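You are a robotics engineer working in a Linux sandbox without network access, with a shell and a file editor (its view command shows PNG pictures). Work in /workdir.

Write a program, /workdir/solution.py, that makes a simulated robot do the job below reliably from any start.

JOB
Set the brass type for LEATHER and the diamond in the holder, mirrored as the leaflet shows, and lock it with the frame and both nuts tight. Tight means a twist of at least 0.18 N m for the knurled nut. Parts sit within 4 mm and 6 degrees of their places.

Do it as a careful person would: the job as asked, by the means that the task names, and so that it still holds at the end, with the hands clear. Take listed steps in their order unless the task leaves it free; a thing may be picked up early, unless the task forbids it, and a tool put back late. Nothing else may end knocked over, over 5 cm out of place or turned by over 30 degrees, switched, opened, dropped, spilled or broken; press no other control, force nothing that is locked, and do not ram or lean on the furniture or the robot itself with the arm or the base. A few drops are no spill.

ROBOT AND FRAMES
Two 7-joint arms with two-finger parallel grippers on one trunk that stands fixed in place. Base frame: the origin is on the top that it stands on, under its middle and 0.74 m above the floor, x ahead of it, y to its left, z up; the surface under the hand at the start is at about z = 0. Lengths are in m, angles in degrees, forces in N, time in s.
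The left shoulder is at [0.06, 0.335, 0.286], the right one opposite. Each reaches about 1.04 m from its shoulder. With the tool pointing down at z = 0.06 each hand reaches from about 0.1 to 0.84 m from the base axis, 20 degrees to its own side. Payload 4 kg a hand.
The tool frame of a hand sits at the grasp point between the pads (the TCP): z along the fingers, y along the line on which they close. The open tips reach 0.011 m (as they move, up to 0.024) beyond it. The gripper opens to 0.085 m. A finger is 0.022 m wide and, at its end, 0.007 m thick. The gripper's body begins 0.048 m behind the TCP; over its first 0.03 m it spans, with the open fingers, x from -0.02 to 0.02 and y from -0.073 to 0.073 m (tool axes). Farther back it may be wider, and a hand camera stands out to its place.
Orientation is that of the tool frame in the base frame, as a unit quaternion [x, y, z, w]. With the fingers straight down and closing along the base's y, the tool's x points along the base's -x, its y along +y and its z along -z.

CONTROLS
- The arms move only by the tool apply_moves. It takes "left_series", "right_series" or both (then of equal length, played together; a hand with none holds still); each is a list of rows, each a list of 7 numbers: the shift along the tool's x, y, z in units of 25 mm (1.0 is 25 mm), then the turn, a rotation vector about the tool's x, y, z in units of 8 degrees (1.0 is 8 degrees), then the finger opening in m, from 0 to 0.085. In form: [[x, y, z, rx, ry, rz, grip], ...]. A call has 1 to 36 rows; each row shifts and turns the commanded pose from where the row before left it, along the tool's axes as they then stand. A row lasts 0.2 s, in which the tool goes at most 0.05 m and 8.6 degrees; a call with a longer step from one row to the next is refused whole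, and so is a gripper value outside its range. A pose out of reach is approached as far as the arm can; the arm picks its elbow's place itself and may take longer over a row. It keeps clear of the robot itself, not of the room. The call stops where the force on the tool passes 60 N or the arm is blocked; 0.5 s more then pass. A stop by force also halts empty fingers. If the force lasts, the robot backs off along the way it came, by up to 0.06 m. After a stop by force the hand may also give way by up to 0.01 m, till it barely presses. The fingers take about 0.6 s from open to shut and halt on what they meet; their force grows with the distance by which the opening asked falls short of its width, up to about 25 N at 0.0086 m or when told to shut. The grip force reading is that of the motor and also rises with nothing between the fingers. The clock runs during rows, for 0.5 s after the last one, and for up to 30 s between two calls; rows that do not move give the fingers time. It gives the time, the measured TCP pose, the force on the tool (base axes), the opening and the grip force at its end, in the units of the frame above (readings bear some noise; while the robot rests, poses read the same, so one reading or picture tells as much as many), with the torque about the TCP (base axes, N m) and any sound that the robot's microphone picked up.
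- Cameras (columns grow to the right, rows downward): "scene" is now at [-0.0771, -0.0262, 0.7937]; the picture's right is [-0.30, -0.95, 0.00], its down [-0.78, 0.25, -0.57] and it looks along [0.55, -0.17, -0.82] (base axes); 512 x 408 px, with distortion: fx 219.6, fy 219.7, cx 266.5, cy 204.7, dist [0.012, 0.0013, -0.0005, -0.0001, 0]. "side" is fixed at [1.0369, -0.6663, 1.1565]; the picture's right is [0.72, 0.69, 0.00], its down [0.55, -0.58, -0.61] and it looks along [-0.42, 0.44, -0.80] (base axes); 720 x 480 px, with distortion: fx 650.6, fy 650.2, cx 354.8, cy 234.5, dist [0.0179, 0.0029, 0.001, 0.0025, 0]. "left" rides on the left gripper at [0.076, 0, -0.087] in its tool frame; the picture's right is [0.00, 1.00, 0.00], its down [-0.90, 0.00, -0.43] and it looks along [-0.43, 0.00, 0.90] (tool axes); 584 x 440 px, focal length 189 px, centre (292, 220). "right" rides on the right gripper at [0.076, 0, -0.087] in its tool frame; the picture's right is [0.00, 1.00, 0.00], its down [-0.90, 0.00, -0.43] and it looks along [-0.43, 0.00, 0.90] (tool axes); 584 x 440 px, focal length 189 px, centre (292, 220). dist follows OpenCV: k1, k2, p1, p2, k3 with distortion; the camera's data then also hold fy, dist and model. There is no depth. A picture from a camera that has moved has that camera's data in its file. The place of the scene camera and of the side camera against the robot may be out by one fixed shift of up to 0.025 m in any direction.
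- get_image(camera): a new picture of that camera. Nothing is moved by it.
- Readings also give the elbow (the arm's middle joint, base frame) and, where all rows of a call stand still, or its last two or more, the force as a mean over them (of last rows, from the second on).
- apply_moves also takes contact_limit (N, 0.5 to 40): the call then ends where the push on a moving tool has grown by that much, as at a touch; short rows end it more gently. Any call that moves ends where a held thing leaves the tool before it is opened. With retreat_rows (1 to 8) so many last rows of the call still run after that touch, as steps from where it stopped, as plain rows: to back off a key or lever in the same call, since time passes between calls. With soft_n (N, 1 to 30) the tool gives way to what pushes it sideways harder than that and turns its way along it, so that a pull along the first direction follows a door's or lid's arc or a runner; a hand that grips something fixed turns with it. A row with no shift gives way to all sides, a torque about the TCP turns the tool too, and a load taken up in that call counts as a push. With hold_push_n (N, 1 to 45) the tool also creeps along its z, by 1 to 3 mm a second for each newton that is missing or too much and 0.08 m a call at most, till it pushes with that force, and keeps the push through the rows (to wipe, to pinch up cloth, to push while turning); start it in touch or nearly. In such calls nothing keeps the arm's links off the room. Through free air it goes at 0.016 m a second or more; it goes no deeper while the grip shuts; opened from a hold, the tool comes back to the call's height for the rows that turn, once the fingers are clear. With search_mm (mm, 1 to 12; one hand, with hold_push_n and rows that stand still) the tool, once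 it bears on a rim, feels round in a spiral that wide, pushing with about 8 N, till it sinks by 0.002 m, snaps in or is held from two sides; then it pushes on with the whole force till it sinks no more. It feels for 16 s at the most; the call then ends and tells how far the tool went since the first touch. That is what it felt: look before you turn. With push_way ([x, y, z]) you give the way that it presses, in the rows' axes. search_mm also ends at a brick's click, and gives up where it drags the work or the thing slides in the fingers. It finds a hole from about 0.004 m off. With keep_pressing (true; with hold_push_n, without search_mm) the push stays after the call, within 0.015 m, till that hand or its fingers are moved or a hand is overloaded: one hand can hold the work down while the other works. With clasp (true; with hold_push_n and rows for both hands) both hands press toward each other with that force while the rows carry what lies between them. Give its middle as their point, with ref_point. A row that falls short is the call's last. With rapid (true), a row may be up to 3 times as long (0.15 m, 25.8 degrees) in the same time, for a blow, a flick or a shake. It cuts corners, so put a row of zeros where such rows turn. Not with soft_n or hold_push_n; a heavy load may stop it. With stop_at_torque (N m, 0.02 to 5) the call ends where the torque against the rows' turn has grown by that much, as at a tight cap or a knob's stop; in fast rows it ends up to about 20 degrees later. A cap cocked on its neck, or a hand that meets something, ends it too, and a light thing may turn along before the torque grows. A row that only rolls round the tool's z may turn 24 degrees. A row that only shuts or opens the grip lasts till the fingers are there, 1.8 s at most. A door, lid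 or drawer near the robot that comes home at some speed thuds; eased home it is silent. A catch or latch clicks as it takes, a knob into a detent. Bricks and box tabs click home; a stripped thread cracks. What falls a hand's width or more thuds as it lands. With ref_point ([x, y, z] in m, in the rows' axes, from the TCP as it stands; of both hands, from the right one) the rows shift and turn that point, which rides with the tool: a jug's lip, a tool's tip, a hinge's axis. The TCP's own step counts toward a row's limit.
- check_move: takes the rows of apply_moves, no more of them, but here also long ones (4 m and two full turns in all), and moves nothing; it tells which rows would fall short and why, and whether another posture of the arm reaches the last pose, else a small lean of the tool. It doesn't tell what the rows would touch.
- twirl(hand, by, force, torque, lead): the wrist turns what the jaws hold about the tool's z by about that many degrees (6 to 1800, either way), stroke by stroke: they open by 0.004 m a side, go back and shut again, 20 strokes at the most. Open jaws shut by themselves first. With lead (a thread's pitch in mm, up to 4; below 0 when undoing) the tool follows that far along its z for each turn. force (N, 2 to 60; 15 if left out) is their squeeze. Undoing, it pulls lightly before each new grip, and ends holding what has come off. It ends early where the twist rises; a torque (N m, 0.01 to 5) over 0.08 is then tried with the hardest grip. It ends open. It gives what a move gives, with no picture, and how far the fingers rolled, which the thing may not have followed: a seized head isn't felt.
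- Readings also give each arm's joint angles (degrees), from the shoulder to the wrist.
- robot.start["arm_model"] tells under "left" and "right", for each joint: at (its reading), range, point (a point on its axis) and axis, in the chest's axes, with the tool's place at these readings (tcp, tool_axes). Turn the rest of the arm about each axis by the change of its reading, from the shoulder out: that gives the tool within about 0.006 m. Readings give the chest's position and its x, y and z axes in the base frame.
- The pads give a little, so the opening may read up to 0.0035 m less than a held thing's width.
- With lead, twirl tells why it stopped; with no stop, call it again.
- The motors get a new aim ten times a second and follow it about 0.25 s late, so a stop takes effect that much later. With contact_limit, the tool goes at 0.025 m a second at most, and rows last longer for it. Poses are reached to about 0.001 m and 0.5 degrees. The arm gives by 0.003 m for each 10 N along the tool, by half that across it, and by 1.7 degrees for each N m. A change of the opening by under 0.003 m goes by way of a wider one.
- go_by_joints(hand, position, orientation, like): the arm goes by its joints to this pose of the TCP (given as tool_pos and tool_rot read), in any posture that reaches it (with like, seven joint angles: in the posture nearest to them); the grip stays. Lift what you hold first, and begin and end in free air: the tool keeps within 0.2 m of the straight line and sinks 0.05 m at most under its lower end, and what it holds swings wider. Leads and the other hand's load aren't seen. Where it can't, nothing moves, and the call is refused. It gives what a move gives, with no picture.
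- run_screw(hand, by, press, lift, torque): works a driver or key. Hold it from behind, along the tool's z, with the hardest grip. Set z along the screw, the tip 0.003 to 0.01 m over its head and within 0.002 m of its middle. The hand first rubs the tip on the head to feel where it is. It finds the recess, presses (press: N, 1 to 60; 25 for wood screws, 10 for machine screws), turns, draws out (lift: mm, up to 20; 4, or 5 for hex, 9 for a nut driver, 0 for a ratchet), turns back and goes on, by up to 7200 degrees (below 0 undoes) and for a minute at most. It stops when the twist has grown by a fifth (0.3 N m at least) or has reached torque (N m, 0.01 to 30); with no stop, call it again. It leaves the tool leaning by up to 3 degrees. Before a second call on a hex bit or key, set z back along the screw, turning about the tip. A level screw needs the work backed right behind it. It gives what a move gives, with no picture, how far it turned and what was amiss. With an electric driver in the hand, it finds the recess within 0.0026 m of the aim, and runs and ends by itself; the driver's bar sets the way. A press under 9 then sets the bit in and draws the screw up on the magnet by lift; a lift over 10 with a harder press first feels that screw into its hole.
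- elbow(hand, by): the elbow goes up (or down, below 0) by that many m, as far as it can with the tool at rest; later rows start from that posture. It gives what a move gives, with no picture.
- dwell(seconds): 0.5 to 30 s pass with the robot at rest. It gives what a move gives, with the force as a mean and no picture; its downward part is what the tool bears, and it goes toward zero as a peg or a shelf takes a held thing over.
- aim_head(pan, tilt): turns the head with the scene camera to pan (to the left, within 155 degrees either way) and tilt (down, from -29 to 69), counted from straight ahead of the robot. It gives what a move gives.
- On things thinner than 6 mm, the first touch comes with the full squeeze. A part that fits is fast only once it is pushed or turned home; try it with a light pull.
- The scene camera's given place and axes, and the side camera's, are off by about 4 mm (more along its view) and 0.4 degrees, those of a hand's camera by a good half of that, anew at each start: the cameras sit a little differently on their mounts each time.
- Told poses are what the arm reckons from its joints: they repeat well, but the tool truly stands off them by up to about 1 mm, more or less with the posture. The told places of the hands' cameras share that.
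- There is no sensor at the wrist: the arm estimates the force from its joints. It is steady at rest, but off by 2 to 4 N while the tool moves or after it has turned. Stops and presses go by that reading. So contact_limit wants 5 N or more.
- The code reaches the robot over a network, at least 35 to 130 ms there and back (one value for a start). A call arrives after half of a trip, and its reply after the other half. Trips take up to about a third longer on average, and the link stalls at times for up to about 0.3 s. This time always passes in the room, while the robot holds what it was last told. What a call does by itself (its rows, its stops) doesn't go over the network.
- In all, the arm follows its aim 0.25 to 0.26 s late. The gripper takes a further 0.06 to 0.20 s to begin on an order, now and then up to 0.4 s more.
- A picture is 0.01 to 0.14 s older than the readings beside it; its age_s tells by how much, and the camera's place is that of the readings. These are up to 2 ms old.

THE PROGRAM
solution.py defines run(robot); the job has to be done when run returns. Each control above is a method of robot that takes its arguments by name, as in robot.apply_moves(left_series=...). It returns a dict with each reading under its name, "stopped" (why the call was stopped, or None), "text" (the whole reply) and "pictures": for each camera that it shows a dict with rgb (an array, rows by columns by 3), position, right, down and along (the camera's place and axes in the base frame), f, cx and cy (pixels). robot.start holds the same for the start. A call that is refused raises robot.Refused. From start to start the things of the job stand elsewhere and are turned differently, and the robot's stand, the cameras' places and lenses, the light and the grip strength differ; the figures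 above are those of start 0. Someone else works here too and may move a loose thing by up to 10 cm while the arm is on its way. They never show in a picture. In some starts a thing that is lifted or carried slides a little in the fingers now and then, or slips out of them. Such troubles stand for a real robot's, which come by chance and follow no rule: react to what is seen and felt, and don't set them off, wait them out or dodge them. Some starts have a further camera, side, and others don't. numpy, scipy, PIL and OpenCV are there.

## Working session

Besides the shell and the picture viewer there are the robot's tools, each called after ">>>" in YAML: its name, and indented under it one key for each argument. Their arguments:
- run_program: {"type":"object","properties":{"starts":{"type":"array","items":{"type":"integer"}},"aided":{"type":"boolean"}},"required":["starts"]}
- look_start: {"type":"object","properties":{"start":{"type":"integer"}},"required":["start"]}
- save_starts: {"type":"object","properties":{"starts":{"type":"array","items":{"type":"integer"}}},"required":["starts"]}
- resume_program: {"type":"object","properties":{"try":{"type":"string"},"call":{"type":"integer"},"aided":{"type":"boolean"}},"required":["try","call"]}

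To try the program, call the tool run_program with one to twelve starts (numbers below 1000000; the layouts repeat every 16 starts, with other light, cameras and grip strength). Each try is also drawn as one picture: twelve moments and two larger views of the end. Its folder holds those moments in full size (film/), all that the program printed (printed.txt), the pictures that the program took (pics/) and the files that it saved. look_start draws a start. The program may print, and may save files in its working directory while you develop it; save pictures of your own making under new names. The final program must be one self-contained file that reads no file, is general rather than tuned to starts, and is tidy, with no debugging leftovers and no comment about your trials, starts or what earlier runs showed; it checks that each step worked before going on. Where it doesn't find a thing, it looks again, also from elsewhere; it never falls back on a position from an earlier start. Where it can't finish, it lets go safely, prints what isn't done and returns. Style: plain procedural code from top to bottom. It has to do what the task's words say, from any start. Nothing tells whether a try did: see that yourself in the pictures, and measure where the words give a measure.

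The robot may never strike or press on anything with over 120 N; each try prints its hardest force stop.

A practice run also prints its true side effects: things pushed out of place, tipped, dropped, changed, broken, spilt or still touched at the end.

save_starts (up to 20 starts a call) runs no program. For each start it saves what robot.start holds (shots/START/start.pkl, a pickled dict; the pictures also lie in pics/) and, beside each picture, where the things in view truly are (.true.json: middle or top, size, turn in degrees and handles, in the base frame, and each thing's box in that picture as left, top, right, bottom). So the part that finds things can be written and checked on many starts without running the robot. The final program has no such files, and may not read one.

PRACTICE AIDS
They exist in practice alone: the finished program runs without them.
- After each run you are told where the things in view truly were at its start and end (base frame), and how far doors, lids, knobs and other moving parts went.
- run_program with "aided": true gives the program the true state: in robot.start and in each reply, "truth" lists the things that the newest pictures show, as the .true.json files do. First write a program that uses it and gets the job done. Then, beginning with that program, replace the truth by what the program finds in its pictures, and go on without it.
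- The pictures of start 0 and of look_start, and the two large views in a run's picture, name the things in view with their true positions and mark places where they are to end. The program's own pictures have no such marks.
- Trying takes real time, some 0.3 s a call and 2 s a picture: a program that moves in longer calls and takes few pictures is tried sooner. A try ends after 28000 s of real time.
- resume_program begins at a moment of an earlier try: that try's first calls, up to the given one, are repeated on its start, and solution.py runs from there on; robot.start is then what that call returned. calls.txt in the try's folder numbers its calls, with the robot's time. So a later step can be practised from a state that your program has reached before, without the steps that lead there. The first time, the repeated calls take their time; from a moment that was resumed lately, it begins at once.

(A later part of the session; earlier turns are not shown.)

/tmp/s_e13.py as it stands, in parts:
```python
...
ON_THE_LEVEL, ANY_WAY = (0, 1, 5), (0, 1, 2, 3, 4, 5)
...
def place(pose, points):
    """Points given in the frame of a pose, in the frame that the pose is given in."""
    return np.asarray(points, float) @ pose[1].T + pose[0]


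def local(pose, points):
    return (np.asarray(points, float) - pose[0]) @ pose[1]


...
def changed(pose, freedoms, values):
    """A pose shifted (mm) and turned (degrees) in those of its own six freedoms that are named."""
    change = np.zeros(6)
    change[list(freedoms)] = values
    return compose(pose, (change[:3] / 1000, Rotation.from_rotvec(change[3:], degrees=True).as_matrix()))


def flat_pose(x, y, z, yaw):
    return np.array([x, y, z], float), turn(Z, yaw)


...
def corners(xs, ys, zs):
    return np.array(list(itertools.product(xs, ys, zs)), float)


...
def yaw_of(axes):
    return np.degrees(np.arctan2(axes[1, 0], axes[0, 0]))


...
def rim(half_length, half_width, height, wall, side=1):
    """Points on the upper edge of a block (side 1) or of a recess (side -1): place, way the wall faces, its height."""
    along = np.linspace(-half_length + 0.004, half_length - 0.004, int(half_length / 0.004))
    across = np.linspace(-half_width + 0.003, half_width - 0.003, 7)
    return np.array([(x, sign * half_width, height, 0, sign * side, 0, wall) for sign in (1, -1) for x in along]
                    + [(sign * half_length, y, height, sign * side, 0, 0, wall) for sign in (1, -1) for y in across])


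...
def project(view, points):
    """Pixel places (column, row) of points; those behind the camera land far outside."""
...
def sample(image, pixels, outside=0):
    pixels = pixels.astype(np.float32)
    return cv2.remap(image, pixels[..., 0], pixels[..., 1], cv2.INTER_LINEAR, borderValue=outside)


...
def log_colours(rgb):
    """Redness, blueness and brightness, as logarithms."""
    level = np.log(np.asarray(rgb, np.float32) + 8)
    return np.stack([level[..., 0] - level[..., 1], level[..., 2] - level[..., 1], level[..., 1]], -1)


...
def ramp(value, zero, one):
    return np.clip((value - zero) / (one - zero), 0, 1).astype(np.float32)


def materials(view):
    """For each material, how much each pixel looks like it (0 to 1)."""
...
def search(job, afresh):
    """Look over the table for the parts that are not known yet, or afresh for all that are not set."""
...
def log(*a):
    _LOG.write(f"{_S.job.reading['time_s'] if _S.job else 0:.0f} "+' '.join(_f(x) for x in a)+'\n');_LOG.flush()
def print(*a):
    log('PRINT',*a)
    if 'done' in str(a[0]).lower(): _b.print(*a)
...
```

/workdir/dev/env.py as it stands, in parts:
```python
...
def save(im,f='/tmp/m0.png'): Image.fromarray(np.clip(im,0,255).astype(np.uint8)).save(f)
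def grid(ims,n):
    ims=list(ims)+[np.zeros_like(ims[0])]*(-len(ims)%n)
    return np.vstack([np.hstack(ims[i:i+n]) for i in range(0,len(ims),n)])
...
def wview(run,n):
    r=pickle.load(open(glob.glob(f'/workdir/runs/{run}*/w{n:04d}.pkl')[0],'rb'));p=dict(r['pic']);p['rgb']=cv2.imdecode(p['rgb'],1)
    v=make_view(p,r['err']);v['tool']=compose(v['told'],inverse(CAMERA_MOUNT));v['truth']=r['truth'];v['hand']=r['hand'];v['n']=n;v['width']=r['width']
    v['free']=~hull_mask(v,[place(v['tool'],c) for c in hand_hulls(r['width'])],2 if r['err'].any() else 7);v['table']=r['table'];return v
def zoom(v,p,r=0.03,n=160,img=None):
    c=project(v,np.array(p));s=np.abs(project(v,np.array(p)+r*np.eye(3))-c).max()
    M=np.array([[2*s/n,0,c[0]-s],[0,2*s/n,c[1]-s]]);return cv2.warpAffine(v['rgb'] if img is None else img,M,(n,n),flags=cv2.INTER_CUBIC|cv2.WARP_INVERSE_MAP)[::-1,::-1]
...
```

```bash
cd /workdir
for s in 57 58 60 62 59; do echo "#### $s"; awk '/== plan frame/{p=1} p' runs/022_start$s/log.txt | grep -E "frame" | cut -c1-200 | head -16; done
./py <<E
v=wview('022_start57',int(sorted(glob.glob('/workdir/runs/022_start57/w*.pkl'))[-40][-8:-4]))
print([t for t in v['truth']][:30])
E
```

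```text
#### 57
784 == plan frame [804 -56.3 22] skip 0 (right seat lean 41 to [498 -42.1 34.5]) cpu 0.745
794 sighted 479 frame  [0.4 0.1 0 0 0 0.1] 0.926 (frame off [1.3 -1 2] 80 0)
814 CHAOS drop frame end [489 -41.3 108]
815 PRINT The frame slipped out of the fingers.
815 LOOK AGAIN frame [568 -45 86.5]
833 fit_frame (501 503 505) (0.498 0.00994 1) [498 12.9 8.8] 0.17 tilt 20.3 0.82 (frame off [0.9 0.1 0.2] 0 19) cpu 3.4
833 find_frame 505 (([498 12.9 8.8] 0.17 0.18 (frame off [0.9 0.1 0.2] 0 19))) cpu 4.24
843 == plan frame [498 12.9 8.8] skip 0 None cpu 0.497
869 == plan frame [498 12.9 8.8] skip 0 None cpu 0.492
908 fit_frame (545 547 549) (0.498 0.00994 1) [498 12.9 8] 0.232 tilt 19.5 0.833 (frame off [1.4 0.1 1] 0 19) cpu 2.42
908 find_frame 549 (([498 12.9 8] 0.232 0.167 (frame off [1.4 0.1 1] 0 19))) cpu 3.17
961 == plan frame [498 12.9 8] skip 0 None cpu 0.415
999 fit_frame (600 602 604) (0.498 0.00994 0) [498 12.8 10.1] 0.117 tilt 20 0.728 (frame off [0.5 0.2 -1.1] 0 19) cpu 2.8
999 find_frame 604 (([498 12.8 10.1] 0.117 0.272 (frame off [0.5 0.2 -1.1] 0 19))) cpu 3.57
1053 == plan frame [498 12.8 10.1] skip 0 None cpu 0.502
1091 fit_frame (655 657 659) (0.498 0.00994 1) [498 12.9 8.1] 0.164 tilt 19.9 0.859 (frame off [1.2 0.1 0.9] 0 19) cpu 3.04
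#### 58
774 == plan frame [265 35.6 23.5] skip 0 (left seat lean -15 to [395 242 34.5]) cpu 1.12
783 sighted 488 frame  [1 0.1 0 0 0 -0.1] 0.795 (frame off [-1 -0.2 0.5] -39 0)
797 CHAOS drop frame end [398 245 109]
797 PRINT The frame slipped out of the fingers.
797 LOOK AGAIN frame [364 192 87.3]
814 fit_frame (507 509 511) (0.383 0.228 45) [378 227 50.5] 44.9 tilt 0 0.454 (A off [-3.3 -6.2 -14.5] -135 0) cpu 3.53
814 find_frame 511 () cpu 4.41
874 fit_frame (538 540 542) (-0.0748 0.0059 15) [-70.8 8.2 23.5] 11.2 tilt 0 0.0842 (nut off [154 -84.2 -11.5] -169 0) cpu 3.32
874 find_frame 542 () cpu 4.04
912 fit_frame (561 563 565) (0.0312 -0.0461 143) [38.2 -40.9 34.5] 147 tilt 0 0.0757 (nut off [44.8 -35.1 -22.5] -169 0) cpu 3.53
912 find_frame 565 () cpu 4.29
986 fit_frame (610 612 614) (0.0372 -0.0341 158) [34.9 -30.2 50.5] 159 tilt 1.21e-06 0.0733 (nut off [48.1 -45.8 -38.5] -169 0) cpu 2.28
986 find_frame 614 () cpu 2.8
1075 fit_frame (673 675 677) (0.0312 -0.0421 148) [43.2 -38.1 11.5] 147 tilt 0 0.0682 (nut off [39.8 -37.9 0.5] -169 0) cpu 2.95
1075 find_frame 677 () cpu 3.63
1132 PRINT Not done: setting the frame, setting the nut, setting the nut
#### 60
737 == plan frame [797 -39.4 23.5] skip 0 (right seat lean 35 to [500 -42.2 34.5]) cpu 0.746
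746 sighted 485 frame  [0.4 0.6 0 0 0 -0.1] 0.962 (frame off [-0.4 -0.3 0.5] 64 0)
756 CHAOS drop frame start [786 -59.7 95.3]
757 PRINT The frame slipped out of the fingers.
757 LOOK AGAIN frame [789 -54.5 77.4]
773 fit_frame (503 505 507) (0.788 -0.0542 64) [789 -54.1 21.6] 64.5 tilt 0.353 0.919 (frame off [-0.1 0.1 2.4] 64 0) cpu 2.95
773 find_frame 507 (([789 -54.1 21.6] 64.5 0.0806 (frame off [-0.1 0.1 2.4] 64 0))) cpu 3.71
789 recognise (515 517 519) [733 -85.9 16] () (frame off [56 31.9 8] 64 0) cpu 0.0327
789 == plan frame [789 -54.1 21.6] skip 0 (right seat lean 35 to [500 -42.2 34.5]) cpu 0.774
793 sighted 522 frame  [2.5 0 0 0 0 0] 0.925 (frame off [-1.1 -2.3 2.3] 64 0)
810 CHAOS drop frame end [493 -41.8 109]
811 PRINT The frame slipped out of the fingers.
811 LOOK AGAIN frame [567 -44.3 87.2]
829 fit_frame (543 545 547) (0.48 -0.0402 0) [487 -32 34.5] 0.078 tilt 1.21e-06 0.528 (H off [5.1 -10 1.5] 0 0) cpu 3.45
829 find_frame 547 (([487 -32 34.5] 0.078 0.472 (H off [5.1 -10 1.5] 0 0))) cpu 4.32
829 == plan frame [487 -32 34.5] skip 1 (right seat lean 0 to [500 -42.2 34.5]) cpu 0.956
#### 62
696 == plan frame [773 39.9 23.5] skip 0 (right seat lean 35 to [499 -41.3 34.5]) cpu 0.728
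705 sighted 439 frame  [0.1 -0.3 0 0 0 -0.1] 1 (frame off [0.1 -1 0.5] 78 0)
716 CHAOS drop frame start [768 17.2 95.3]
717 PRINT The frame slipped out of the fingers.
717 LOOK AGAIN frame [769 22.9 77.4]
733 fit_frame (457 459 461) (0.769 0.0247 78) [769 25.1 23.5] 77.6 tilt 0 0.914 (frame off [0.1 -1.1 0.5] 78 0) cpu 0.841
733 find_frame 461 (([769 25.1 23.5] 77.6 0.0864 (frame off [0.1 -1.1 0.5] 78 0))) cpu 1.62
747 recognise (469 471 473) [723 -20.4 16] () (frame off [46.1 44.4 8] 78 0) cpu 0.0319
747 == plan frame [769 25.1 23.5] skip 0 (right seat lean 35 to [499 -41.3 34.5]) cpu 0.751
752 sighted 476 frame  [0.3 -0.2 0 0 0 -0.1] 0.981 (frame off [-0.2 -1.3 0.5] 78 0)
769 CHAOS drop frame end [492 -41.1 109]
770 PRINT The frame slipped out of the fingers.
770 LOOK AGAIN frame [562 -24.5 87.8]
788 fit_frame (498 500 502) (0.529 0.0107 1) [528 12.2 8.9] 0.000503 tilt 20.6 0.847 (frame off [0.1 -0.2 1.1] 0 20) cpu 3.22
788 find_frame 502 (([528 12.2 8.9] 0.000503 0.153 (frame off [0.1 -0.2 1.1] 0 20))) cpu 4.06
797 == plan frame [528 12.2 8.9] skip 1 None cpu 0.504
#### 59
1145 == plan frame [807 -5.1 23.5] skip 0 (right seat lean 42 to [500 -41.4 34.5]) cpu 0.591
1154 sighted 725 frame  [-1 -0.5 0 0 0 0.1] 0.96 (frame off [-0.2 0.2 0.5] 74 0)
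1175 CHAOS drop frame end [490 -37.1 109]
1176 PRINT The frame slipped out of the fingers.
1176 LOOK AGAIN frame [570 -29.4 87.3]
1194 fit_frame (749 751 753) (0.5 0.0146 2) [500 20.7 7.2] -0.929 tilt 15.9 0.914 (frame off [-0.1 -0.7 1.8] -1 165) cpu 3.12
1194 find_frame 753 (([500 20.7 7.2] -0.929 0.0859 (frame off [-0.1 -0.7 1.8] -1 165))) cpu 3.91
1203 == plan frame [500 20.7 7.2] skip 0 (right seat lean 0 to [500 -41.4 34.5]) cpu 0.282
1207 sighted 762 frame  [-0.1 -1.3 0 0 0 -0.1] 0.794 (frame off [0 0.6 1.5] -1 165)
1214 LOOK AGAIN frame [500 19.4 7.5]
1228 fit_frame (777 779 781) (0.5 0.0146 0) [500 20.1 6.9] -0.967 tilt 16.2 0.984 (frame off [-0.2 -0.1 2.1] -1 165) cpu 2.96
1228 find_frame 781 (([500 20.1 6.9] -0.967 0.0164 (frame off [-0.2 -0.1 2.1] -1 165))) cpu 3.78
1237 == plan frame [500 20.1 6.9] skip 1 (right seat lean 15 to [500 -41.4 34.5]) cpu 0.27
1243 sighted 790 frame  [-0.1 -0.9 0 0 0 0] 0.645 (frame off [-0.1 0.7 1.8] -1 165)
1250 LOOK AGAIN frame [500 19.3 7.2]
1264 fit_frame (805 807 809) (0.5 0.0146 1) [500 20.1 7] -0.984 tilt 16.8 0.962 (frame off [-0.1 -0.1 2] -1 165) cpu 2.94
[{'name': 'letter l type', 'centre': [0.562, -0.042, 0.036], 'size': [0.015, 0.025, 0.024], 'yaw': 0.0, 'tilt': 0, 'foot_top_z': [0.024, 0.048]}, {'name': 'letter e type', 'centre': [0.474, -0.042, 0.036], 'size': [0.016, 0.025, 0.024], 'yaw': -1.0, 'tilt': 0, 'foot_top_z': [0.024, 0.048]}, {'name': 'letter a type', 'centre': [0.529, -0.042, 0.036], 'size': [0.02, 0.025, 0.024], 'yaw': 0.0, 'tilt': 0, 'foot_top_z': [0.024, 0.048]}, {'name': 'letter t type', 'centre': [0.51, -0.043, 0.036], 'size': [0.017, 0.025, 0.024], 'yaw': 0.0, 'tilt': 0, 'foot_top_z': [0.024, 0.048]}, {'name': 'letter h type', 'centre': [0.492, -0.042, 0.036], 'size': [0.019, 0.025, 0.024], 'yaw': 0.0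, 'tilt': 0, 'foot_top_z': [0.024, 0.048]}, {'name': 'letter e type', 'centre': [0.547, -0.042, 0.036], 'size': [0.016, 0.025, 0.024], 'yaw': 0.0, 'tilt': 0, 'foot_top_z': [0.024, 0.048]}, {'name': 'letter r type', 'centre': [0.455, -0.042, 0.036], 'size': [0.021, 0.025, 0.024], 'yaw': 0.0, 'tilt': 0, 'foot_top_z': [0.024, 0.048]}, {'name': 'diamond type', 'centre': [0.438, -0.042, 0.036], 'size': [0.013, 0.025, 0.024], 'yaw': 0.0, 'tilt': 0, 'foot_top_z': [0.024, 0.048]}, {'name': 'locking frame', 'centre': [0.499, 0.013, 0.009], 'size': [0.244, 0.044, 0.005], 'yaw': 0.0, 'tilt': 19, 'foot_top_z': [0.0, 0.019]}, {'name': 'knurled nut', 'centre': [0.696, -0.053, 0.012], 'size': [0.026, 0.026, 0.023], 'yaw': 95.0, 'tilt': 180, 'foot_top_z': [0.0, 0.023]}, {'name': 'knurled nut', 'centre': [0.886, -0.243, 0.012], 'size': [0.026, 0.026, 0.023], 'yaw': -39.0, 'tilt': 180, 'foot_top_z': [0.0, 0.023]}, {'name': 'type board', 'centre': [0.196, -0.05, 0.005], 'size': [0.22, 0.19, 0.009], 'yaw': -1.0, 'tilt': 0, 'foot_top_z': [0.0, 0.009]}, {'name': 'letter n type', 'centre': [0.168, -0.111, 0.021], 'size': [0.022, 0.025, 0.024], 'yaw': -3.0, 'tilt': 0, 'foot_top_z': [0.009, 0.033]}, {'name': 'letter f type', 'centre': [0.118, -0.048, 0.021], 'size': [0.014, 0.025, 0.024], 'yaw': 4.0, 'tilt': 0, 'foot_top_z': [0.009, 0.033]}, {'name': 'leaflet', 'centre': [0.479, 0.255, 0.133], 'size': [0.42, 0.193, 0.265], 'yaw': 2.0, 'tilt': 0, 'foot_top_z': [0.0, 0.265]}]
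```

```bash
cd /workdir; cat >> dev/env.py <<'E'
def frame_cases(runs):
    out=[]
    for f in sorted(sum([glob.glob(f'/workdir/runs/{r}*/log.txt') for r in runs],[])):
        run=f.split('/')[-2]
        for l in open(f):
            if ' holder [' in l:
                h=re.search(r'holder \[(\S+) (\S+) \S+\] (\S+)',l);H=flat_pose(float(h[1])/1000,float(h[2])/1000,0,float(h[3]))
            m=re.match(r'\d+ fit_frame \(([\d ]+)\) \((\S+) (\S+) (\S+)\)',l)
            if m: out.append((run,[int(n) for n in m[1].split()],[float(m[i]) for i in (2,3,4)],H))
    return out
def frame_truth(V):
    T=[t for v in V for t in v['truth'] if t['name']=='locking frame']
    return T[0] if T else None
E
./py <<E
for run,ns,g,H in frame_cases(['022']):
    V=[wview(run,n) for n in ns];t=frame_truth(V)
    if t and np.linalg.norm(np.array(t['centre'][:2])-g[:2])<.08: print(run[4:],ns,(local(H,t['centre'])*1000).round(),t['yaw']-round(yaw_of(H[1])),t['tilt'],t['foot_top_z'],V[0]['hand'])
E
```

```text
start56 [40, 42, 44] [286. -32.  24.] 112.0 0 [0.021, 0.026] right
start56 [726, 728, 730] [ 1.  1. 35.] 0.0 0 [0.032, 0.037] right
start57 [40, 42, 44] [307. -15.  24.] 80.0 0 [0.021, 0.026] right
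start57 [501, 503, 505] [ 1. 55.  9.] 0.0 19 [0.0, 0.019] right
start57 [545, 547, 549] [ 1. 55.  9.] 0.0 19 [0.0, 0.019] right
start57 [600, 602, 604] [ 1. 55.  9.] 0.0 19 [0.0, 0.019] right
start57 [655, 657, 659] [ 1. 55.  9.] 0.0 19 [0.0, 0.019] right
start58 [40, 42, 44] [239.  52.  24.] 96.0 0 [0.021, 0.026] left
start58 [507, 509, 511] [ 1. -1. 44.] 181.0 4 [0.032, 0.055] left
start59 [40, 42, 44] [307.  35.  24.] 74.0 0 [0.021, 0.026] right
start59 [749, 751, 753] [-0. 61.  9.] -1.0 165 [0.0, 0.017] right
start59 [777, 779, 781] [-0. 61.  9.] -1.0 165 [0.0, 0.017] right
start59 [805, 807, 809] [-0. 61.  9.] -1.0 165 [0.0, 0.017] right
start59 [839, 841, 843] [15. 84.  3.] 2.0 0 [0.0, 0.005] right
start59 [874, 876, 878] [-6. 84.  3.] -10.0 0 [0.0, 0.005] right
start60 [40, 42, 44] [296.   3.  24.] 64.0 0 [0.021, 0.026] right
start60 [503, 505, 507] [289. -12.  24.] 64.0 0 [0.021, 0.026] right
start60 [543, 545, 547] [-3.  1. 52.] 0.0 0 [0.049, 0.054] right
start60 [559, 561, 563] [-3.  1. 52.] 0.0 0 [0.049, 0.054] right
start60 [575, 577, 579] [-3.  1. 52.] 0.0 0 [0.049, 0.054] right
start60 [591, 593, 595] [-3.  1. 52.] 0.0 0 [0.049, 0.054] right
start60 [617, 619, 621] [15. 56.  9.] 0.0 18 [0.0, 0.019] right
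start60 [727, 729, 731] [15. 56.  9.] 0.0 18 [0.0, 0.019] right
start60 [789, 791, 793] [15. 56.  9.] 0.0 18 [0.0, 0.019] right
start61 [40, 42, 44] [258.  17.  24.] 88.0 0 [0.021, 0.026] right
start61 [428, 430, 432] [258.   0.  24.] 88.0 0 [0.021, 0.026] right
start61 [462, 464, 466] [-0. -0. 35.] 0.0 0 [0.032, 0.037] right
start61 [478, 480, 482] [-0. -0. 35.] 0.0 0 [0.032, 0.037] right
start61 [504, 506, 508] [-0. -0. 35.] 0.0 0 [0.032, 0.037] right
start61 [542, 544, 546] [-0. -0. 35.] 0.0 0 [0.032, 0.037] right
start61 [590, 592, 594] [-0. -0. 35.] 0.0 0 [0.032, 0.037] right
start61 [612, 614, 616] [ 1. -1. 35.] 0.0 0 [0.032, 0.037] right
start61 [628, 630, 632] [ 1. -1. 35.] 0.0 0 [0.032, 0.037] right
start61 [650, 652, 654] [ 0.  1. 35.] 0.0 0 [0.032, 0.037] right
start62 [40, 42, 44] [274.  81.  24.] 78.0 0 [0.021, 0.026] right
start62 [457, 459, 461] [270.  66.  24.] 78.0 0 [0.021, 0.026] right
start62 [498, 500, 502] [29. 53. 10.] 0.0 20 [0.0, 0.019] right
start62 [548, 550, 552] [29. 53. 10.] 0.0 20 [0.0, 0.019] right
start62 [594, 596, 598] [29. 53. 10.] 0.0 20 [0.0, 0.019] right
start62 [640, 642, 644] [29. 53. 10.] 0.0 20 [0.0, 0.019] right
start63 [40, 42, 44] [247.  57.  24.] 96.0 0 [0.021, 0.026] right
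start63 [431, 433, 435] [247.  57.  24.] 96.0 0 [0.021, 0.026] right
start63 [588, 590, 592] [248.  49.  24.] 97.0 0 [0.021, 0.026] right
start63 [620, 622, 624] [ 1.  1. 35.] 180.0 0 [0.032, 0.037] right
```

```bash
cd /workdir; ./py <<E
ims=[]
for run,ns in [('022_start56',[726,728,730]),('022_start58',[507,509,511]),('022_start60',[543,545,547]),('022_start57',[501,503,505])]:
    for n in ns:
        v=wview(run,n);t=frame_truth([v]);ims.append(zoom(v,t['centre'],0.15,420))
save(grid(ims,3))
E
```

```text
(no output)
```

View /tmp/m0.png

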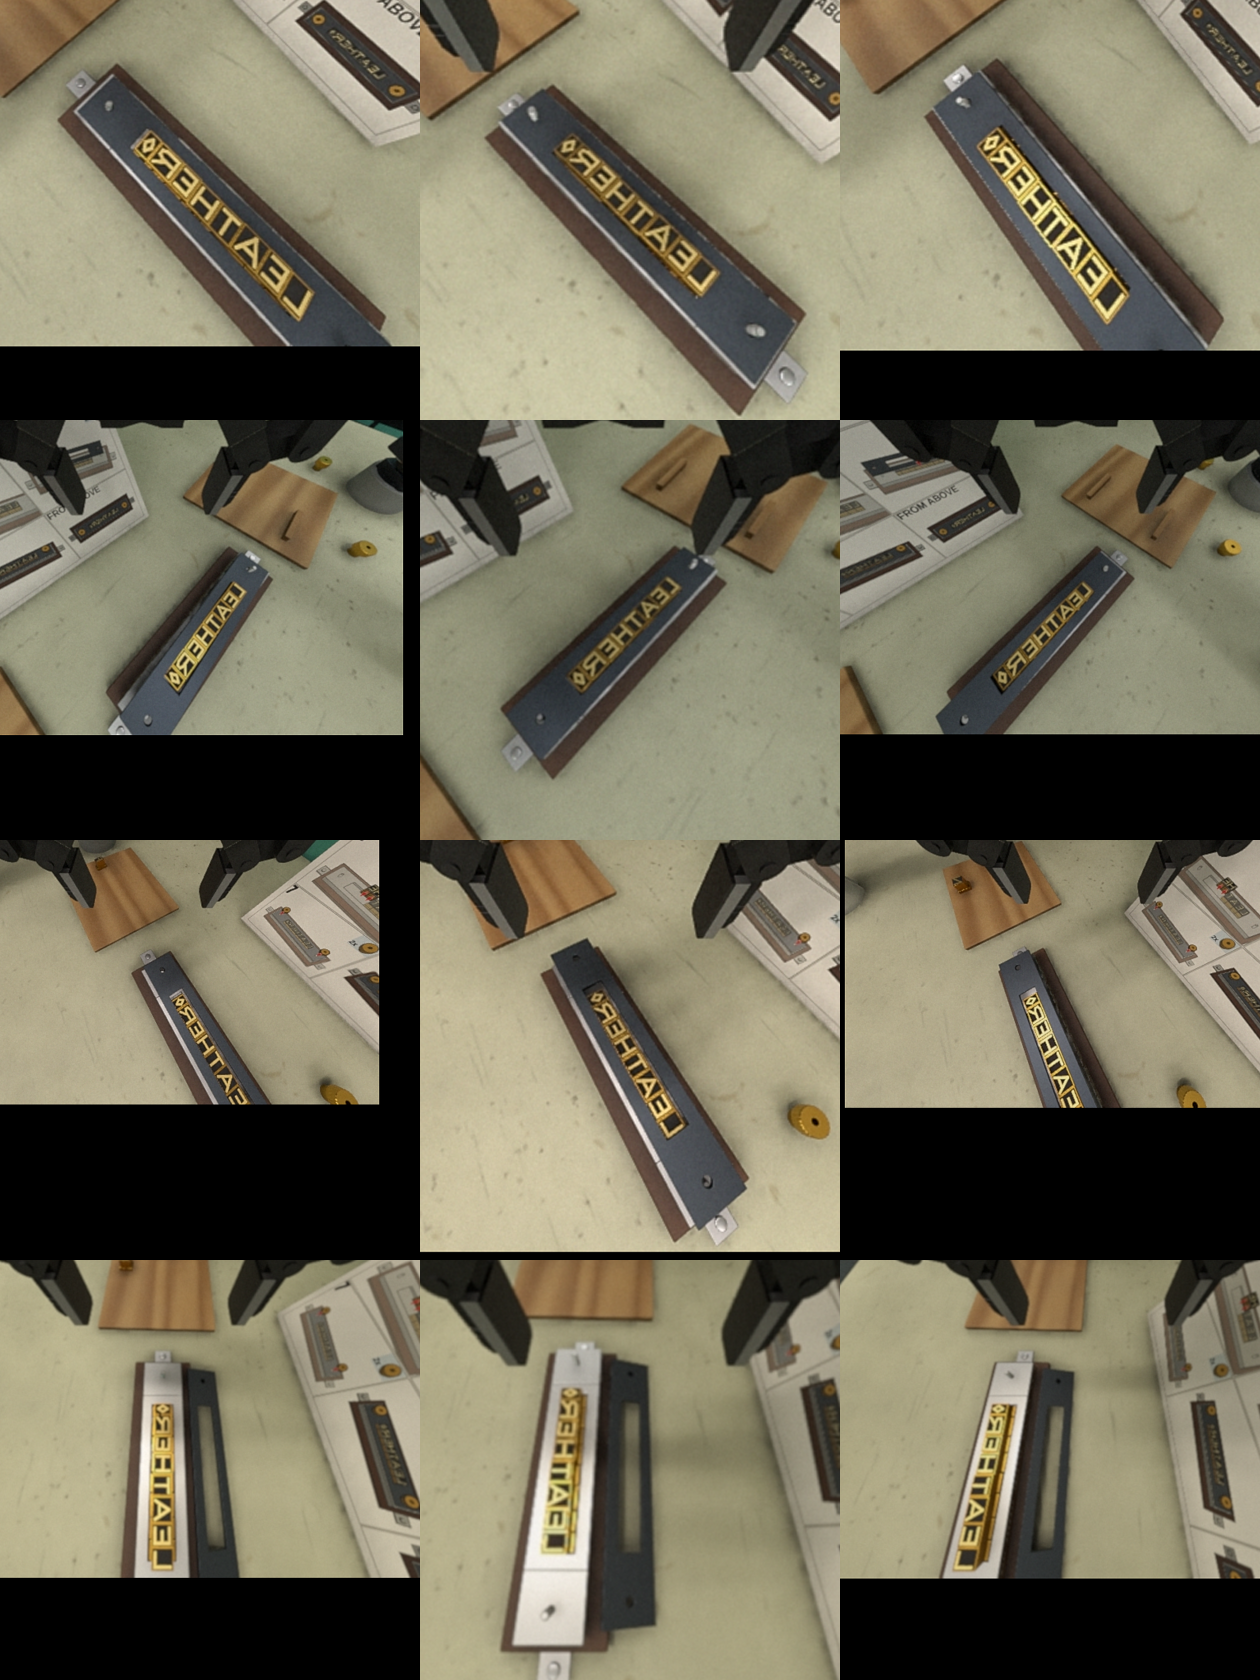

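```bash
cd /workdir; ./py <<E
ims=[]
for run,n in [('022_start56',728),('022_start58',509),('022_start60',545),('022_start57',503),('022_start59',751),('022_start61',464),('022_start62',500),('022_start63',622)]:
    v=wview(run,n);t=frame_truth([v]);ims.append(zoom(v,t['centre'],0.13,340))
    ims.append(zoom(v,t['centre'],0.13,340,np.dstack([materials(v)['slate']*255]*3)))
save(grid(ims,4))
E
```

```text
(no output)
```

View /tmp/m0.png

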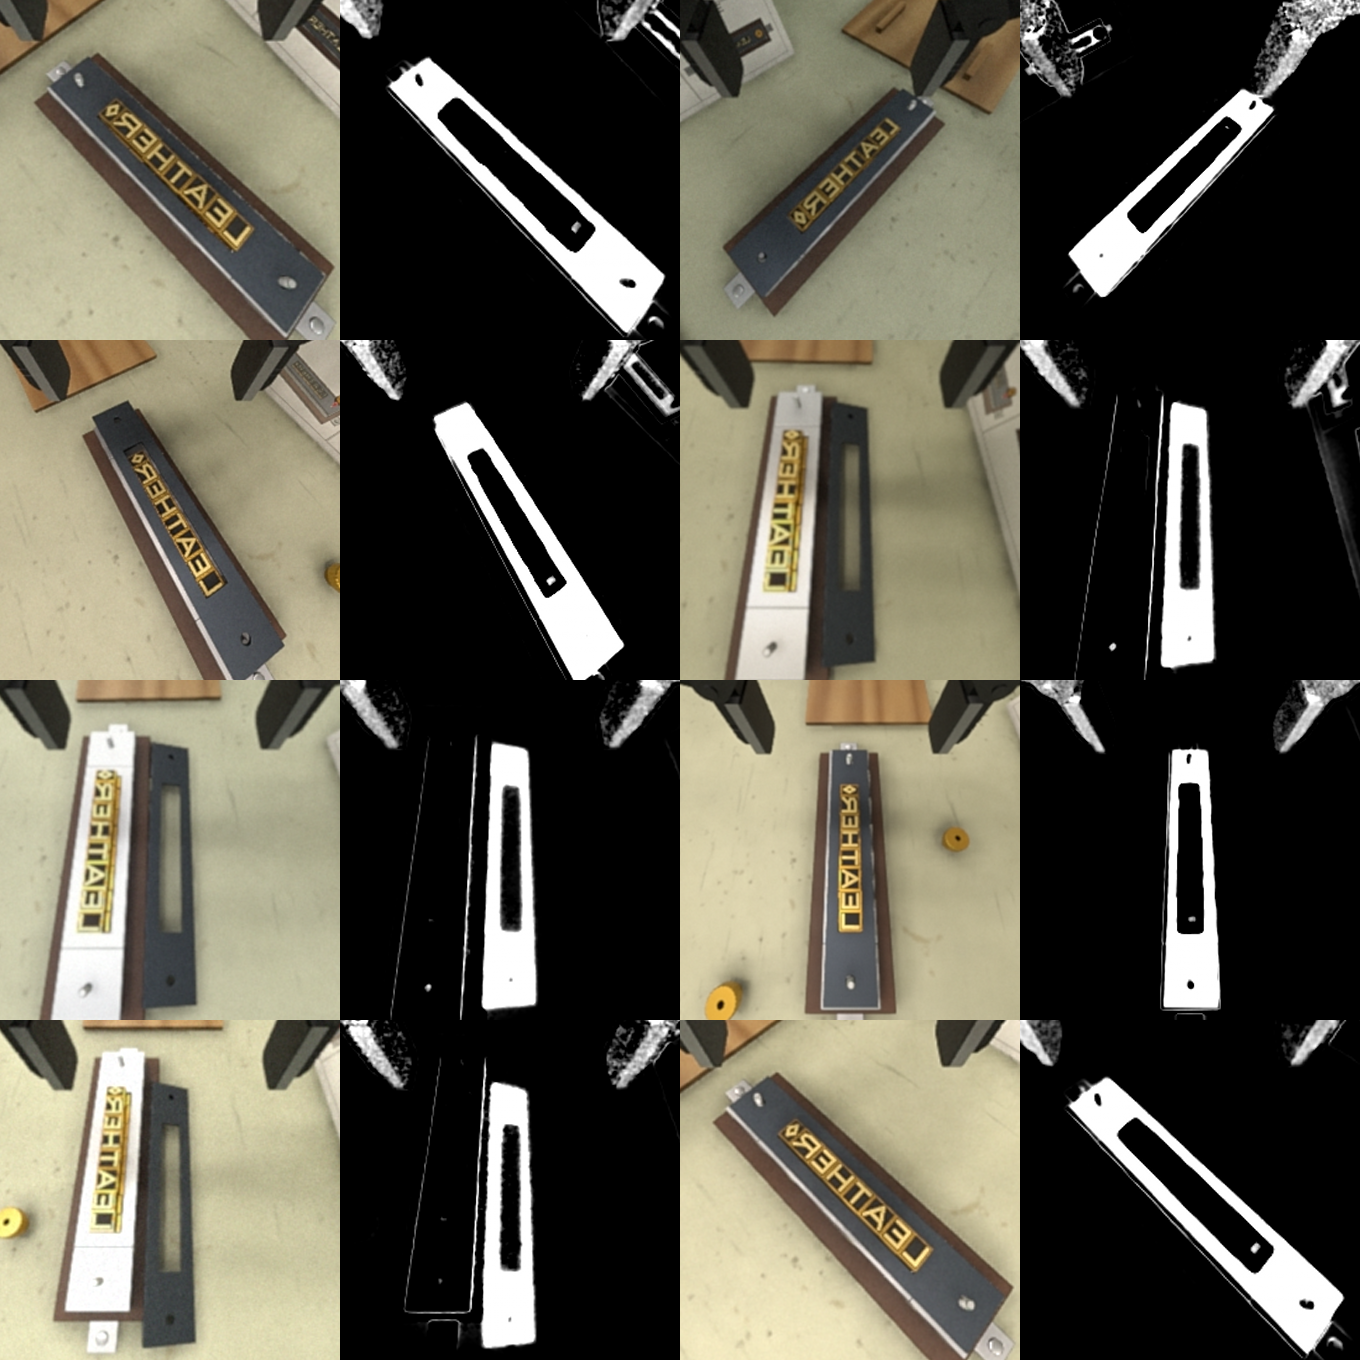

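```bash
cd /workdir; ./py <<E
seen=set()
for run,ns,g,H in frame_cases(['022','021']):
    V=[wview(run,n) for n in ns];t=frame_truth(V)
    if not t or np.linalg.norm(np.array(t['centre'][:2])-g[:2])>.08 or (run,tuple(t['centre'])) in seen: continue
    seen.add((run,tuple(t['centre'])))
    F=flat_pose(*t['centre'],t['yaw']);o=[]
    for v in V:
        c=log_colours(cv2.GaussianBlur(v['rgb'],(0,0),.7))-v['table'];im=np.dstack([c[...,1]-c[...,0],c[...,2],c[...,0]])
        P=place(F,corners([-.115,-.095,-.08,.08,.095,.115],[-.012,.012],[.0025]));px=project(v,P)[None];ok=sample(v['free'].astype('f'),px)[0]>.99
        s=sample(im,px)[0][ok]
        P=place(H,corners([-.115,-.095,-.08,.08,.095,.115],[-.014,.014],[.031]));px=project(v,P)[None];ok=sample(v['free'].astype('f'),px)[0]>.99
        m=sample(im,px)[0][ok]
        o.append(f"{s[:,0].min():.2f}..{s[:,0].max():.2f} b{s[:,1].min():.1f}..{s[:,1].max():.1f}"+(f" m{np.median(m[:,0]):.2f}" if len(m) else ''))
    print(run[:3],run[9:],' | '.join(o))
E
```

```text
021 40 0.31..0.32 b-0.7..-0.5 | 0.29..0.34 b-1.0..-0.8 m0.16 | 0.31..0.34 b-1.0..-0.8
021 41 0.31..0.34 b-1.0..-0.6 m0.15 | 0.28..0.34 b-1.1..-0.7 m0.13 | 0.28..0.34 b-1.1..-0.7
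021 42 0.30..0.33 b-1.0..-0.6 | 0.30..0.34 b-1.1..-0.8 m0.16 | 0.28..0.33 b-1.0..-0.6
021 43 0.31..0.34 b-1.0..-0.6 m0.17 | 0.30..0.34 b-1.1..-0.7 m0.16 | 0.30..0.35 b-1.1..-0.7
021 44 0.31..0.34 b-1.0..-0.6 m0.17 | 0.31..0.34 b-1.1..-0.6 m0.15 | 0.29..0.33 b-1.1..-0.7
021 45 0.30..0.34 b-1.0..-0.7 m0.16 | 0.30..0.34 b-1.1..-0.7 m0.13 | 0.29..0.33 b-1.1..-0.7
021 46 0.29..0.32 b-1.0..-0.5 | 0.30..0.32 b-1.2..-0.7 m0.16 | 0.28..0.33 b-1.2..-0.6
021 47 0.28..0.31 b-0.7..-0.5 m0.20 | 0.24..0.34 b-1.1..-0.4 m0.16 | 0.30..0.33 b-0.8..-0.7 m0.19
021 50 0.28..0.35 b-1.0..-0.8 m0.14 | 0.29..0.35 b-1.1..-0.6 m0.12 | 0.29..0.34 b-1.1..-0.7
021 50 0.28..0.33 b-1.0..-0.7 m0.11 | 0.28..0.34 b-0.6..-0.5 m0.12 | 0.31..0.35 b-1.0..-0.7 m0.13
021 53 0.27..0.33 b-1.1..-0.7 m0.12 | 0.27..0.33 b-1.1..-0.5 m0.12 | 0.27..0.32 b-1.0..-0.6 m0.15
021 53 0.28..0.32 b-1.1..-1.0 m0.29 | 0.28..0.32 b-0.8..-0.6 m0.30 | 0.30..0.34 b-0.7..-0.6 m0.33
022 56 0.31..0.34 b-0.9..-0.6 | 0.30..0.34 b-1.0..-0.7 m0.16 | 0.30..0.34 b-1.1..-0.7
022 56 0.26..0.33 b-1.0..-0.8 m0.31 | 0.27..0.34 b-1.1..-0.8 m0.31 | 0.30..0.35 b-0.7..-0.6 m0.33
022 57 0.29..0.33 b-1.0..-0.6 m0.17 | 0.30..0.33 b-1.1..-0.6 m0.13 | 0.27..0.31 b-1.1..-0.7
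022 57 0.24..0.29 b-1.3..-1.1 m0.15 | 0.17..0.30 b-1.3..-1.1 m0.19 | 0.26..0.31 b-1.2..-1.0 m0.17
022 58 0.30..0.34 b-0.9..-0.7 | 0.29..0.35 b-1.1..-0.8 m0.16 | 0.29..0.35 b-1.1..-0.7
022 58 0.03..0.36 b-0.7..0.0 m0.34 | 0.31..0.33 b-1.1..-0.7 m0.33 | 0.26..0.34 b-0.9..-0.7 m0.33
022 59 0.30..0.34 b-1.0..-0.6 m0.16 | 0.29..0.34 b-1.1..-0.7 m0.15 | 0.30..0.34 b-1.1..-0.6
022 59 0.25..0.28 b-1.2..-1.1 m0.16 | 0.15..0.30 b-1.1..-0.9 m0.16 | 0.29..0.33 b-1.0..-0.9 m0.17
022 59 0.27..0.33 b-1.1..-0.8 m0.16 | 0.28..0.35 b-0.8..-0.6 m0.17 | 0.30..0.34 b-0.7..-0.6 m0.16
022 59 0.25..0.33 b-1.1..-0.8 m0.16 | 0.27..0.35 b-0.8..-0.6 m0.16 | 0.31..0.35 b-0.7..-0.6 m0.16
022 60 0.30..0.33 b-0.9..-0.5 m0.15 | 0.30..0.34 b-1.1..-0.6 m0.13 | 0.28..0.32 b-1.1..-0.6
022 60 0.29..0.33 b-1.0..-0.5 m0.14 | 0.29..0.35 b-1.0..-0.6 m0.13 | 0.29..0.32 b-1.1..-0.7
022 60 0.27..0.33 b-1.1..-0.8 m0.31 | 0.29..0.34 b-1.4..-0.7 m0.31 | 0.31..0.34 b-0.9..-0.6 m0.32
022 60 0.22..0.29 b-1.4..-1.2 m0.14 | 0.07..0.29 b-1.4..-1.1 m0.17 | 0.28..0.32 b-1.2..-0.9 m0.16
022 61 0.30..0.33 b-1.0..-0.6 m0.16 | 0.29..0.33 b-1.1..-0.7 m0.15 | 0.29..0.32 b-1.1..-0.6 m0.16
022 61 0.30..0.32 b-1.0..-0.6 m0.16 | 0.29..0.32 b-1.1..-0.6 m0.13 | 0.29..0.31 b-1.1..-0.7
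022 61 0.28..0.30 b-1.2..-1.0 m0.29 | 0.29..0.32 b-1.0..-0.6 m0.31 | 0.30..0.33 b-0.8..-0.6 m0.31
022 61 0.29..0.30 b-1.2..-1.0 m0.29 | 0.30..0.33 b-1.0..-0.6 m0.32 | 0.30..0.33 b-0.8..-0.6 m0.31
022 61 0.29..0.33 b-0.9..-0.6 m0.31 | 0.28..0.32 b-1.1..-0.8 m0.31 | 0.31..0.33 b-0.8..-0.6 m0.32
022 62 0.28..0.35 b-1.0..-0.6 m0.16 | 0.28..0.33 b-1.1..-0.6 m0.16 | 0.28..0.32 b-1.1..-0.5 m0.18
022 62 0.29..0.33 b-1.0..-0.6 m0.16 | 0.29..0.34 b-1.1..-0.7 m0.15 | 0.27..0.32 b-1.1..-0.6 m0.14
022 62 0.21..0.32 b-1.2..-1.1 m0.16 | 0.11..0.31 b-1.1..-1.0 m0.21 | 0.26..0.30 b-1.1..-0.9 m0.18
022 63 0.29..0.32 b-1.0..-0.5 m0.20 | 0.29..0.33 b-1.0..-0.6 m0.16 | 0.30..0.33 b-1.1..-0.7 m0.16
022 63 0.29..0.33 b-1.1..-0.6 m0.21 | 0.26..0.33 b-1.1..-0.5 m0.15 | 0.30..0.32 b-1.0..-0.5 m0.16
022 63 0.29..0.32 b-0.9..-0.8 m0.31 | 0.29..0.33 b-1.0..-0.8 m0.30 | 0.31..0.34 b-0.7..-0.6 m0.33
```

```bash
cd /workdir; cp -r src dev/src_022; cat > dev/t_fr.py <<'E'
FRAME_RIM=rim(0.122,0.022,0.0025,0.005)[:,:3]
def slate2(view):
    red, blue, bright = np.moveaxis(log_colours(cv2.GaussianBlur(view["rgb"], (0, 0), 0.7)) - view["table"], -1, 0)
    return ramp(bright, -0.15, -0.4) * ramp(blue - red, 0.15, 0.27)
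def slate_depth(view):
    mask=((slate2(view)>0.5)&view['free']).astype(np.uint8)
    mask=cv2.morphologyEx(mask,cv2.MORPH_OPEN,np.ones((3,3),np.uint8))
    mask=cv2.morphologyEx(mask,cv2.MORPH_CLOSE,cv2.getStructuringElement(cv2.MORPH_ELLIPSE,(41,41)),borderValue=0)
    d=cv2.distanceTransform(mask,cv2.DIST_L2,0)-cv2.distanceTransform(1-mask,cv2.DIST_L2,0)
    return cv2.GaussianBlur(d-0.5*np.sign(d),(0,0),1)
def fit_outline(views,pose,freedoms):
    depths=[slate_depth(v) for v in views]
    pts=np.stack([FRAME_RIM,FRAME_RIM*[1,1,-1]])
    frees=[cv2.erode(v['free'].astype(np.float32),np.ones((7,7)),borderValue=0) for v in views]
    for scale in (5,1.5,0.5):
        clear=[sample(f,project(v,place(pose,pts))).min(0)>.99 for v,f in zip(views,frees)]
        def errors(values):
            P=place(changed(pose,freedoms,values[1:]),pts)
            return np.concatenate([map_coordinates(d,project(v,P)[...,::-1].T,order=1,mode='nearest').min(1)[c]-values[0] for v,d,c in zip(views,depths,clear)]+[0.03*values[1:],[3*values[0]]])
        fit=least_squares(errors,np.zeros(len(freedoms)+1),loss='cauchy',f_scale=scale,diff_step=None)
        pose=changed(pose,freedoms,fit.x[1:])
    return pose,(np.abs(fit.fun[:-len(fit.x)])<1).sum()/max(sum(c.sum() for c in clear),30),fit.x[0]
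from scipy.ndimage import map_coordinates
if __name__=='__main__':
  for run,ns,g,H in frame_cases(['022','021']):
    V=[wview(run,n) for n in ns];t=frame_truth(V)
    if not t or np.linalg.norm(np.array(t['centre'][:2])-g[:2])>.08: continue
    t0=time.time();p,s,b=fit_outline(V,flat_pose(g[0],g[1],.024,g[2]),ANY_WAY)
    print(run[:3],run[9:],ns[0],(local(H,t['centre'])*1000).round(),t['tilt'],'err',((p[0]-t['centre'])@H[1]*1000).round(1),round((yaw_of(p[1])-t['yaw']+90)%180-90,1),'roll,pitch',np.degrees(np.arcsin(p[1][2,[1,0]])).round(1),round(s,2),round(b,2),round(time.time()-t0,1))
E
./py dev/t_fr.py 2>&1 | tail -70 || true; ./py /workdir/dev/t_fr.py
```

```text
cat: dev/t_fr.py: No such file or directory
021 40 39 [286. -31.  24.] 0 err [ 1.1 -0.9 -0.8] -0.5 roll,pitch [1.  0.4] 0.96 -1.62 0.1
021 41 39 [305. -16.  24.] 0 err [-0.4  1.1 -1.7] 0.3 roll,pitch [-1.6 -0. ] 0.98 -1.86 0.1
021 42 41 [238.  52.  24.] 0 err [ 1.1  0.4 -0.5] -0.3 roll,pitch [ 0.3 -0.3] 1.0 -1.46 0.1
021 43 38 [306.  37.  24.] 0 err [ 0.8 -0.4  0.6] 0.4 roll,pitch [ 2.3 -0.4] 0.97 -1.67 0.1
021 44 39 [297.   2.  24.] 0 err [-0.2  0.3 -0.7] 0.2 roll,pitch [ 0.6 -0.1] 0.96 -1.68 0.1
021 45 39 [258.  18.  24.] 0 err [-0.2  0.3 -1.1] 0.1 roll,pitch [ 0.4 -0.6] 1.0 -1.73 0.2
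021 46 39 [273.  81.  24.] 0 err [ 0.1  0.3 -0.5] -0.6 roll,pitch [-0.1 -0.1] 0.99 -1.59 0.1
021 47 37 [247.  55.  24.] 0 err [-0.   0.8 -0.9] 0.4 roll,pitch [-0.1  0.3] 0.94 -1.64 0.1
021 50 38 [302. -37.  24.] 0 err [ 0.8 -1.6 -0.7] -0.3 roll,pitch [ 0.7 -0.3] 0.97 -1.68 0.1
021 50 466 [ -40. -135.    3.] 0 err [ 6.1  0.  16.8] 0.3 roll,pitch [ 1.1 -3.8] 0.38 -2.85 0.1
021 53 39 [244. -49.  24.] 0 err [-0.8 -2.  -1.4] 0.3 roll,pitch [-1.2 -0.1] 0.99 -1.43 0.1
021 53 440 [-1.  2. 35.] 0 err [-17.1  -1.9 -10.2] 0.4 roll,pitch [-0.3  0.4] 0.32 0.64 0.1
021 53 458 [-1.  2. 35.] 0 err [-15.7  -1.7 -10.2] 0.4 roll,pitch [0.3 1. ] 0.33 0.53 0.1
021 53 470 [-1.  2. 35.] 0 err [-15.6  -2.1  -1.9] 0.4 roll,pitch [3.8 0.3] 0.63 -0.35 0.1
021 53 482 [-1.  2. 35.] 0 err [-16.   -1.7 -11.1] 0.5 roll,pitch [3.9 1.5] 0.33 0.61 0.1
022 56 40 [286. -32.  24.] 0 err [-0.   0.2 -1.3] -0.5 roll,pitch [ 2.2 -0.5] 0.96 -1.42 0.1
022 56 726 [ 1.  1. 35.] 0 err [-0.6 -0.3 -0.8] -0.0 roll,pitch [3.3 0.2] 0.99 -0.77 0.1
022 57 40 [307. -15.  24.] 0 err [-2.  -0.4  0.2] 0.4 roll,pitch [ 0.3 -0.6] 0.95 -2.11 0.1
022 57 501 [ 1. 55.  9.] 19 err [-0.4 -0.5  3. ] 0.2 roll,pitch [-5.1 -2.4] 0.55 -2.82 0.1
022 57 545 [ 1. 55.  9.] 19 err [-3.  -1.3 -0.1] 0.4 roll,pitch [-14.1  -0.6] 0.61 -2.34 0.1
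022 57 600 [ 1. 55.  9.] 19 err [-0.7 -1.1 -0.2] -0.2 roll,pitch [-2.6 -2.4] 0.66 -1.86 0.1
022 57 655 [ 1. 55.  9.] 19 err [-2.6 -1.2  3.1] 0.9 roll,pitch [-1.6  2.5] 0.58 -2.75 0.1
022 58 40 [239.  52.  24.] 0 err [-0.9  0.5 -2. ] -0.3 roll,pitch [-1.  -0.4] 0.97 -1.37 0.1
022 58 507 [ 1. -1. 44.] 4 err [ 9.7  0.9 -2.3] -0.3 roll,pitch [-0.6  4.4] 0.76 -0.45 0.1
022 59 40 [307.  35.  24.] 0 err [-0. -0. -2.] 0.6 roll,pitch [0.5 0.8] 0.98 -1.69 0.1
022 59 749 [-0. 61.  9.] 165 err [ 3.9 -1.7 11.9] 0.4 roll,pitch [0.1 0.6] 0.37 -3.39 0.1
022 59 777 [-0. 61.  9.] 165 err [ 2.2 -0.6 -1.3] 0.1 roll,pitch [-0.4 -0.7] 0.71 -2.27 0.1
022 59 805 [-0. 61.  9.] 165 err [ 0.2 -0.2 -1.2] 0.1 roll,pitch [-13.1   0.9] 0.91 -1.83 0.1
022 59 839 [15. 84.  3.] 0 err [-0.4  0.1 -2.8] -0.2 roll,pitch [0. 0.] 0.91 -1.3 0.1
022 59 874 [-6. 84.  3.] 0 err [-0.2  0.3 -3.2] 0.3 roll,pitch [ 1.4 -0.9] 0.91 -1.21 0.1
022 60 40 [296.   3.  24.] 0 err [ 0.4 -0.9 -0.5] 0.3 roll,pitch [0.3 0.1] 0.95 -1.62 0.1
022 60 503 [289. -12.  24.] 0 err [ 0.1  0.9 -1.4] 0.4 roll,pitch [ 0.9 -0.8] 0.93 -1.48 0.1
022 60 543 [-3.  1. 52.] 0 err [-15.2   3.6 -27. ] -0.4 roll,pitch [2.6 3. ] 0.47 0.85 0.1
022 60 559 [-3.  1. 52.] 0 err [-17.9  -0.4 -26.6] -0.4 roll,pitch [-0.7  0.6] 0.25 0.24 0.1
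022 60 575 [-3.  1. 52.] 0 err [-16.2  -3.  -25.5] 0.3 roll,pitch [-1.2  3.8] 0.52 1.09 0.1
022 60 591 [-3.  1. 52.] 0 err [-19.1   1.1 -27.8] 0.2 roll,pitch [ 0.4 -0.4] 0.18 0.13 0.1
022 60 617 [15. 56.  9.] 18 err [ 0.7 -0.6 -0.6] 0.2 roll,pitch [-22.5  -0.3] 0.93 -1.48 0.2
022 60 727 [15. 56.  9.] 18 err [-0.2 -0.9 -2.5] 0.2 roll,pitch [-15.7  -0.3] 0.84 -1.45 0.1
022 60 789 [15. 56.  9.] 18 err [ 0.6 -1.4 -1.3] -0.3 roll,pitch [-1.5 -2. ] 0.6 -2.04 0.1
022 61 40 [258.  17.  24.] 0 err [-0.1  0.3 -0.6] 0.3 roll,pitch [-0.7 -0.8] 0.99 -1.86 0.1
022 61 428 [258.   0.  24.] 0 err [ 0.5 -0.3 -1.1] 0.5 roll,pitch [0.1 0. ] 0.96 -1.75 0.1
022 61 462 [-0. -0. 35.] 0 err [-18.7   0.7  -9.5] -0.1 roll,pitch [0.3 4.9] 0.38 -0.22 0.1
022 61 478 [-0. -0. 35.] 0 err [-12.3  -0.   -7.6] -0.0 roll,pitch [1.1 0. ] 0.56 -0.27 0.1
022 61 504 [-0. -0. 35.] 0 err [19.7  0.6 -6.1] 0.1 roll,pitch [ 0.5 -1.5] 0.67 -0.42 0.1
022 61 542 [-0. -0. 35.] 0 err [-20.    0.5  -5.4] 0.3 roll,pitch [1.4 1.4] 0.65 -0.69 0.1
022 61 590 [-0. -0. 35.] 0 err [-13.2   0.2  -1. ] 0.0 roll,pitch [-6.   0.8] 0.73 -0.94 0.1
022 61 612 [ 1. -1. 35.] 0 err [-20.3   0.5  -2.6] 0.3 roll,pitch [0.6 0.8] 0.7 -0.83 0.1
022 61 628 [ 1. -1. 35.] 0 err [-16.7   0.3  -3. ] 0.3 roll,pitch [1.3 1.8] 0.69 -0.82 0.1
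022 61 650 [ 0.  1. 35.] 0 err [ 1.6  0.6 -1.4] 0.2 roll,pitch [-2.4 -0.8] 0.92 -0.92 0.1
022 62 40 [274.  81.  24.] 0 err [-0.1  1.5 -0.9] -0.6 roll,pitch [ 0.2 -0.7] 0.99 -1.92 0.1
022 62 457 [270.  66.  24.] 0 err [-0.5 -0.1  0.3] -0.7 roll,pitch [0. 0.] 0.9 -2.15 0.1
022 62 498 [29. 53. 10.] 20 err [ 1.9 -0.1  5. ] -0.1 roll,pitch [-0.8  0.2] 0.56 -2.56 0.1
022 62 548 [29. 53. 10.] 20 err [-1.3 -0.4  6.8] 0.2 roll,pitch [ 0.  -0.6] 0.59 -2.89 0.1
022 62 594 [29. 53. 10.] 20 err [-2.1  0.6 11.1] 0.1 roll,pitch [-0.1  1.3] 0.38 -2.31 0.1
022 62 640 [29. 53. 10.] 20 err [-2.1 -0.4  0.8] -0.1 roll,pitch [-1.7  2.4] 0.48 -2.33 0.1
022 63 40 [247.  57.  24.] 0 err [ 0.2  0.  -1.5] 0.4 roll,pitch [-1.  -0.2] 0.95 -1.47 0.1
022 63 431 [247.  57.  24.] 0 err [ 0.1  0.2 -1.1] 0.2 roll,pitch [ 0.5 -0.1] 0.94 -1.53 0.1
022 63 588 [248.  49.  24.] 0 err [-0.4  1.1 -0.8] -0.4 roll,pitch [-1.6 -1.8] 0.96 -1.6 0.1
022 63 620 [ 1.  1. 35.] 0 err [-0.2  0.1 -2.6] 0.1 roll,pitch [4.3 0.7] 0.97 -0.73 0.1
```

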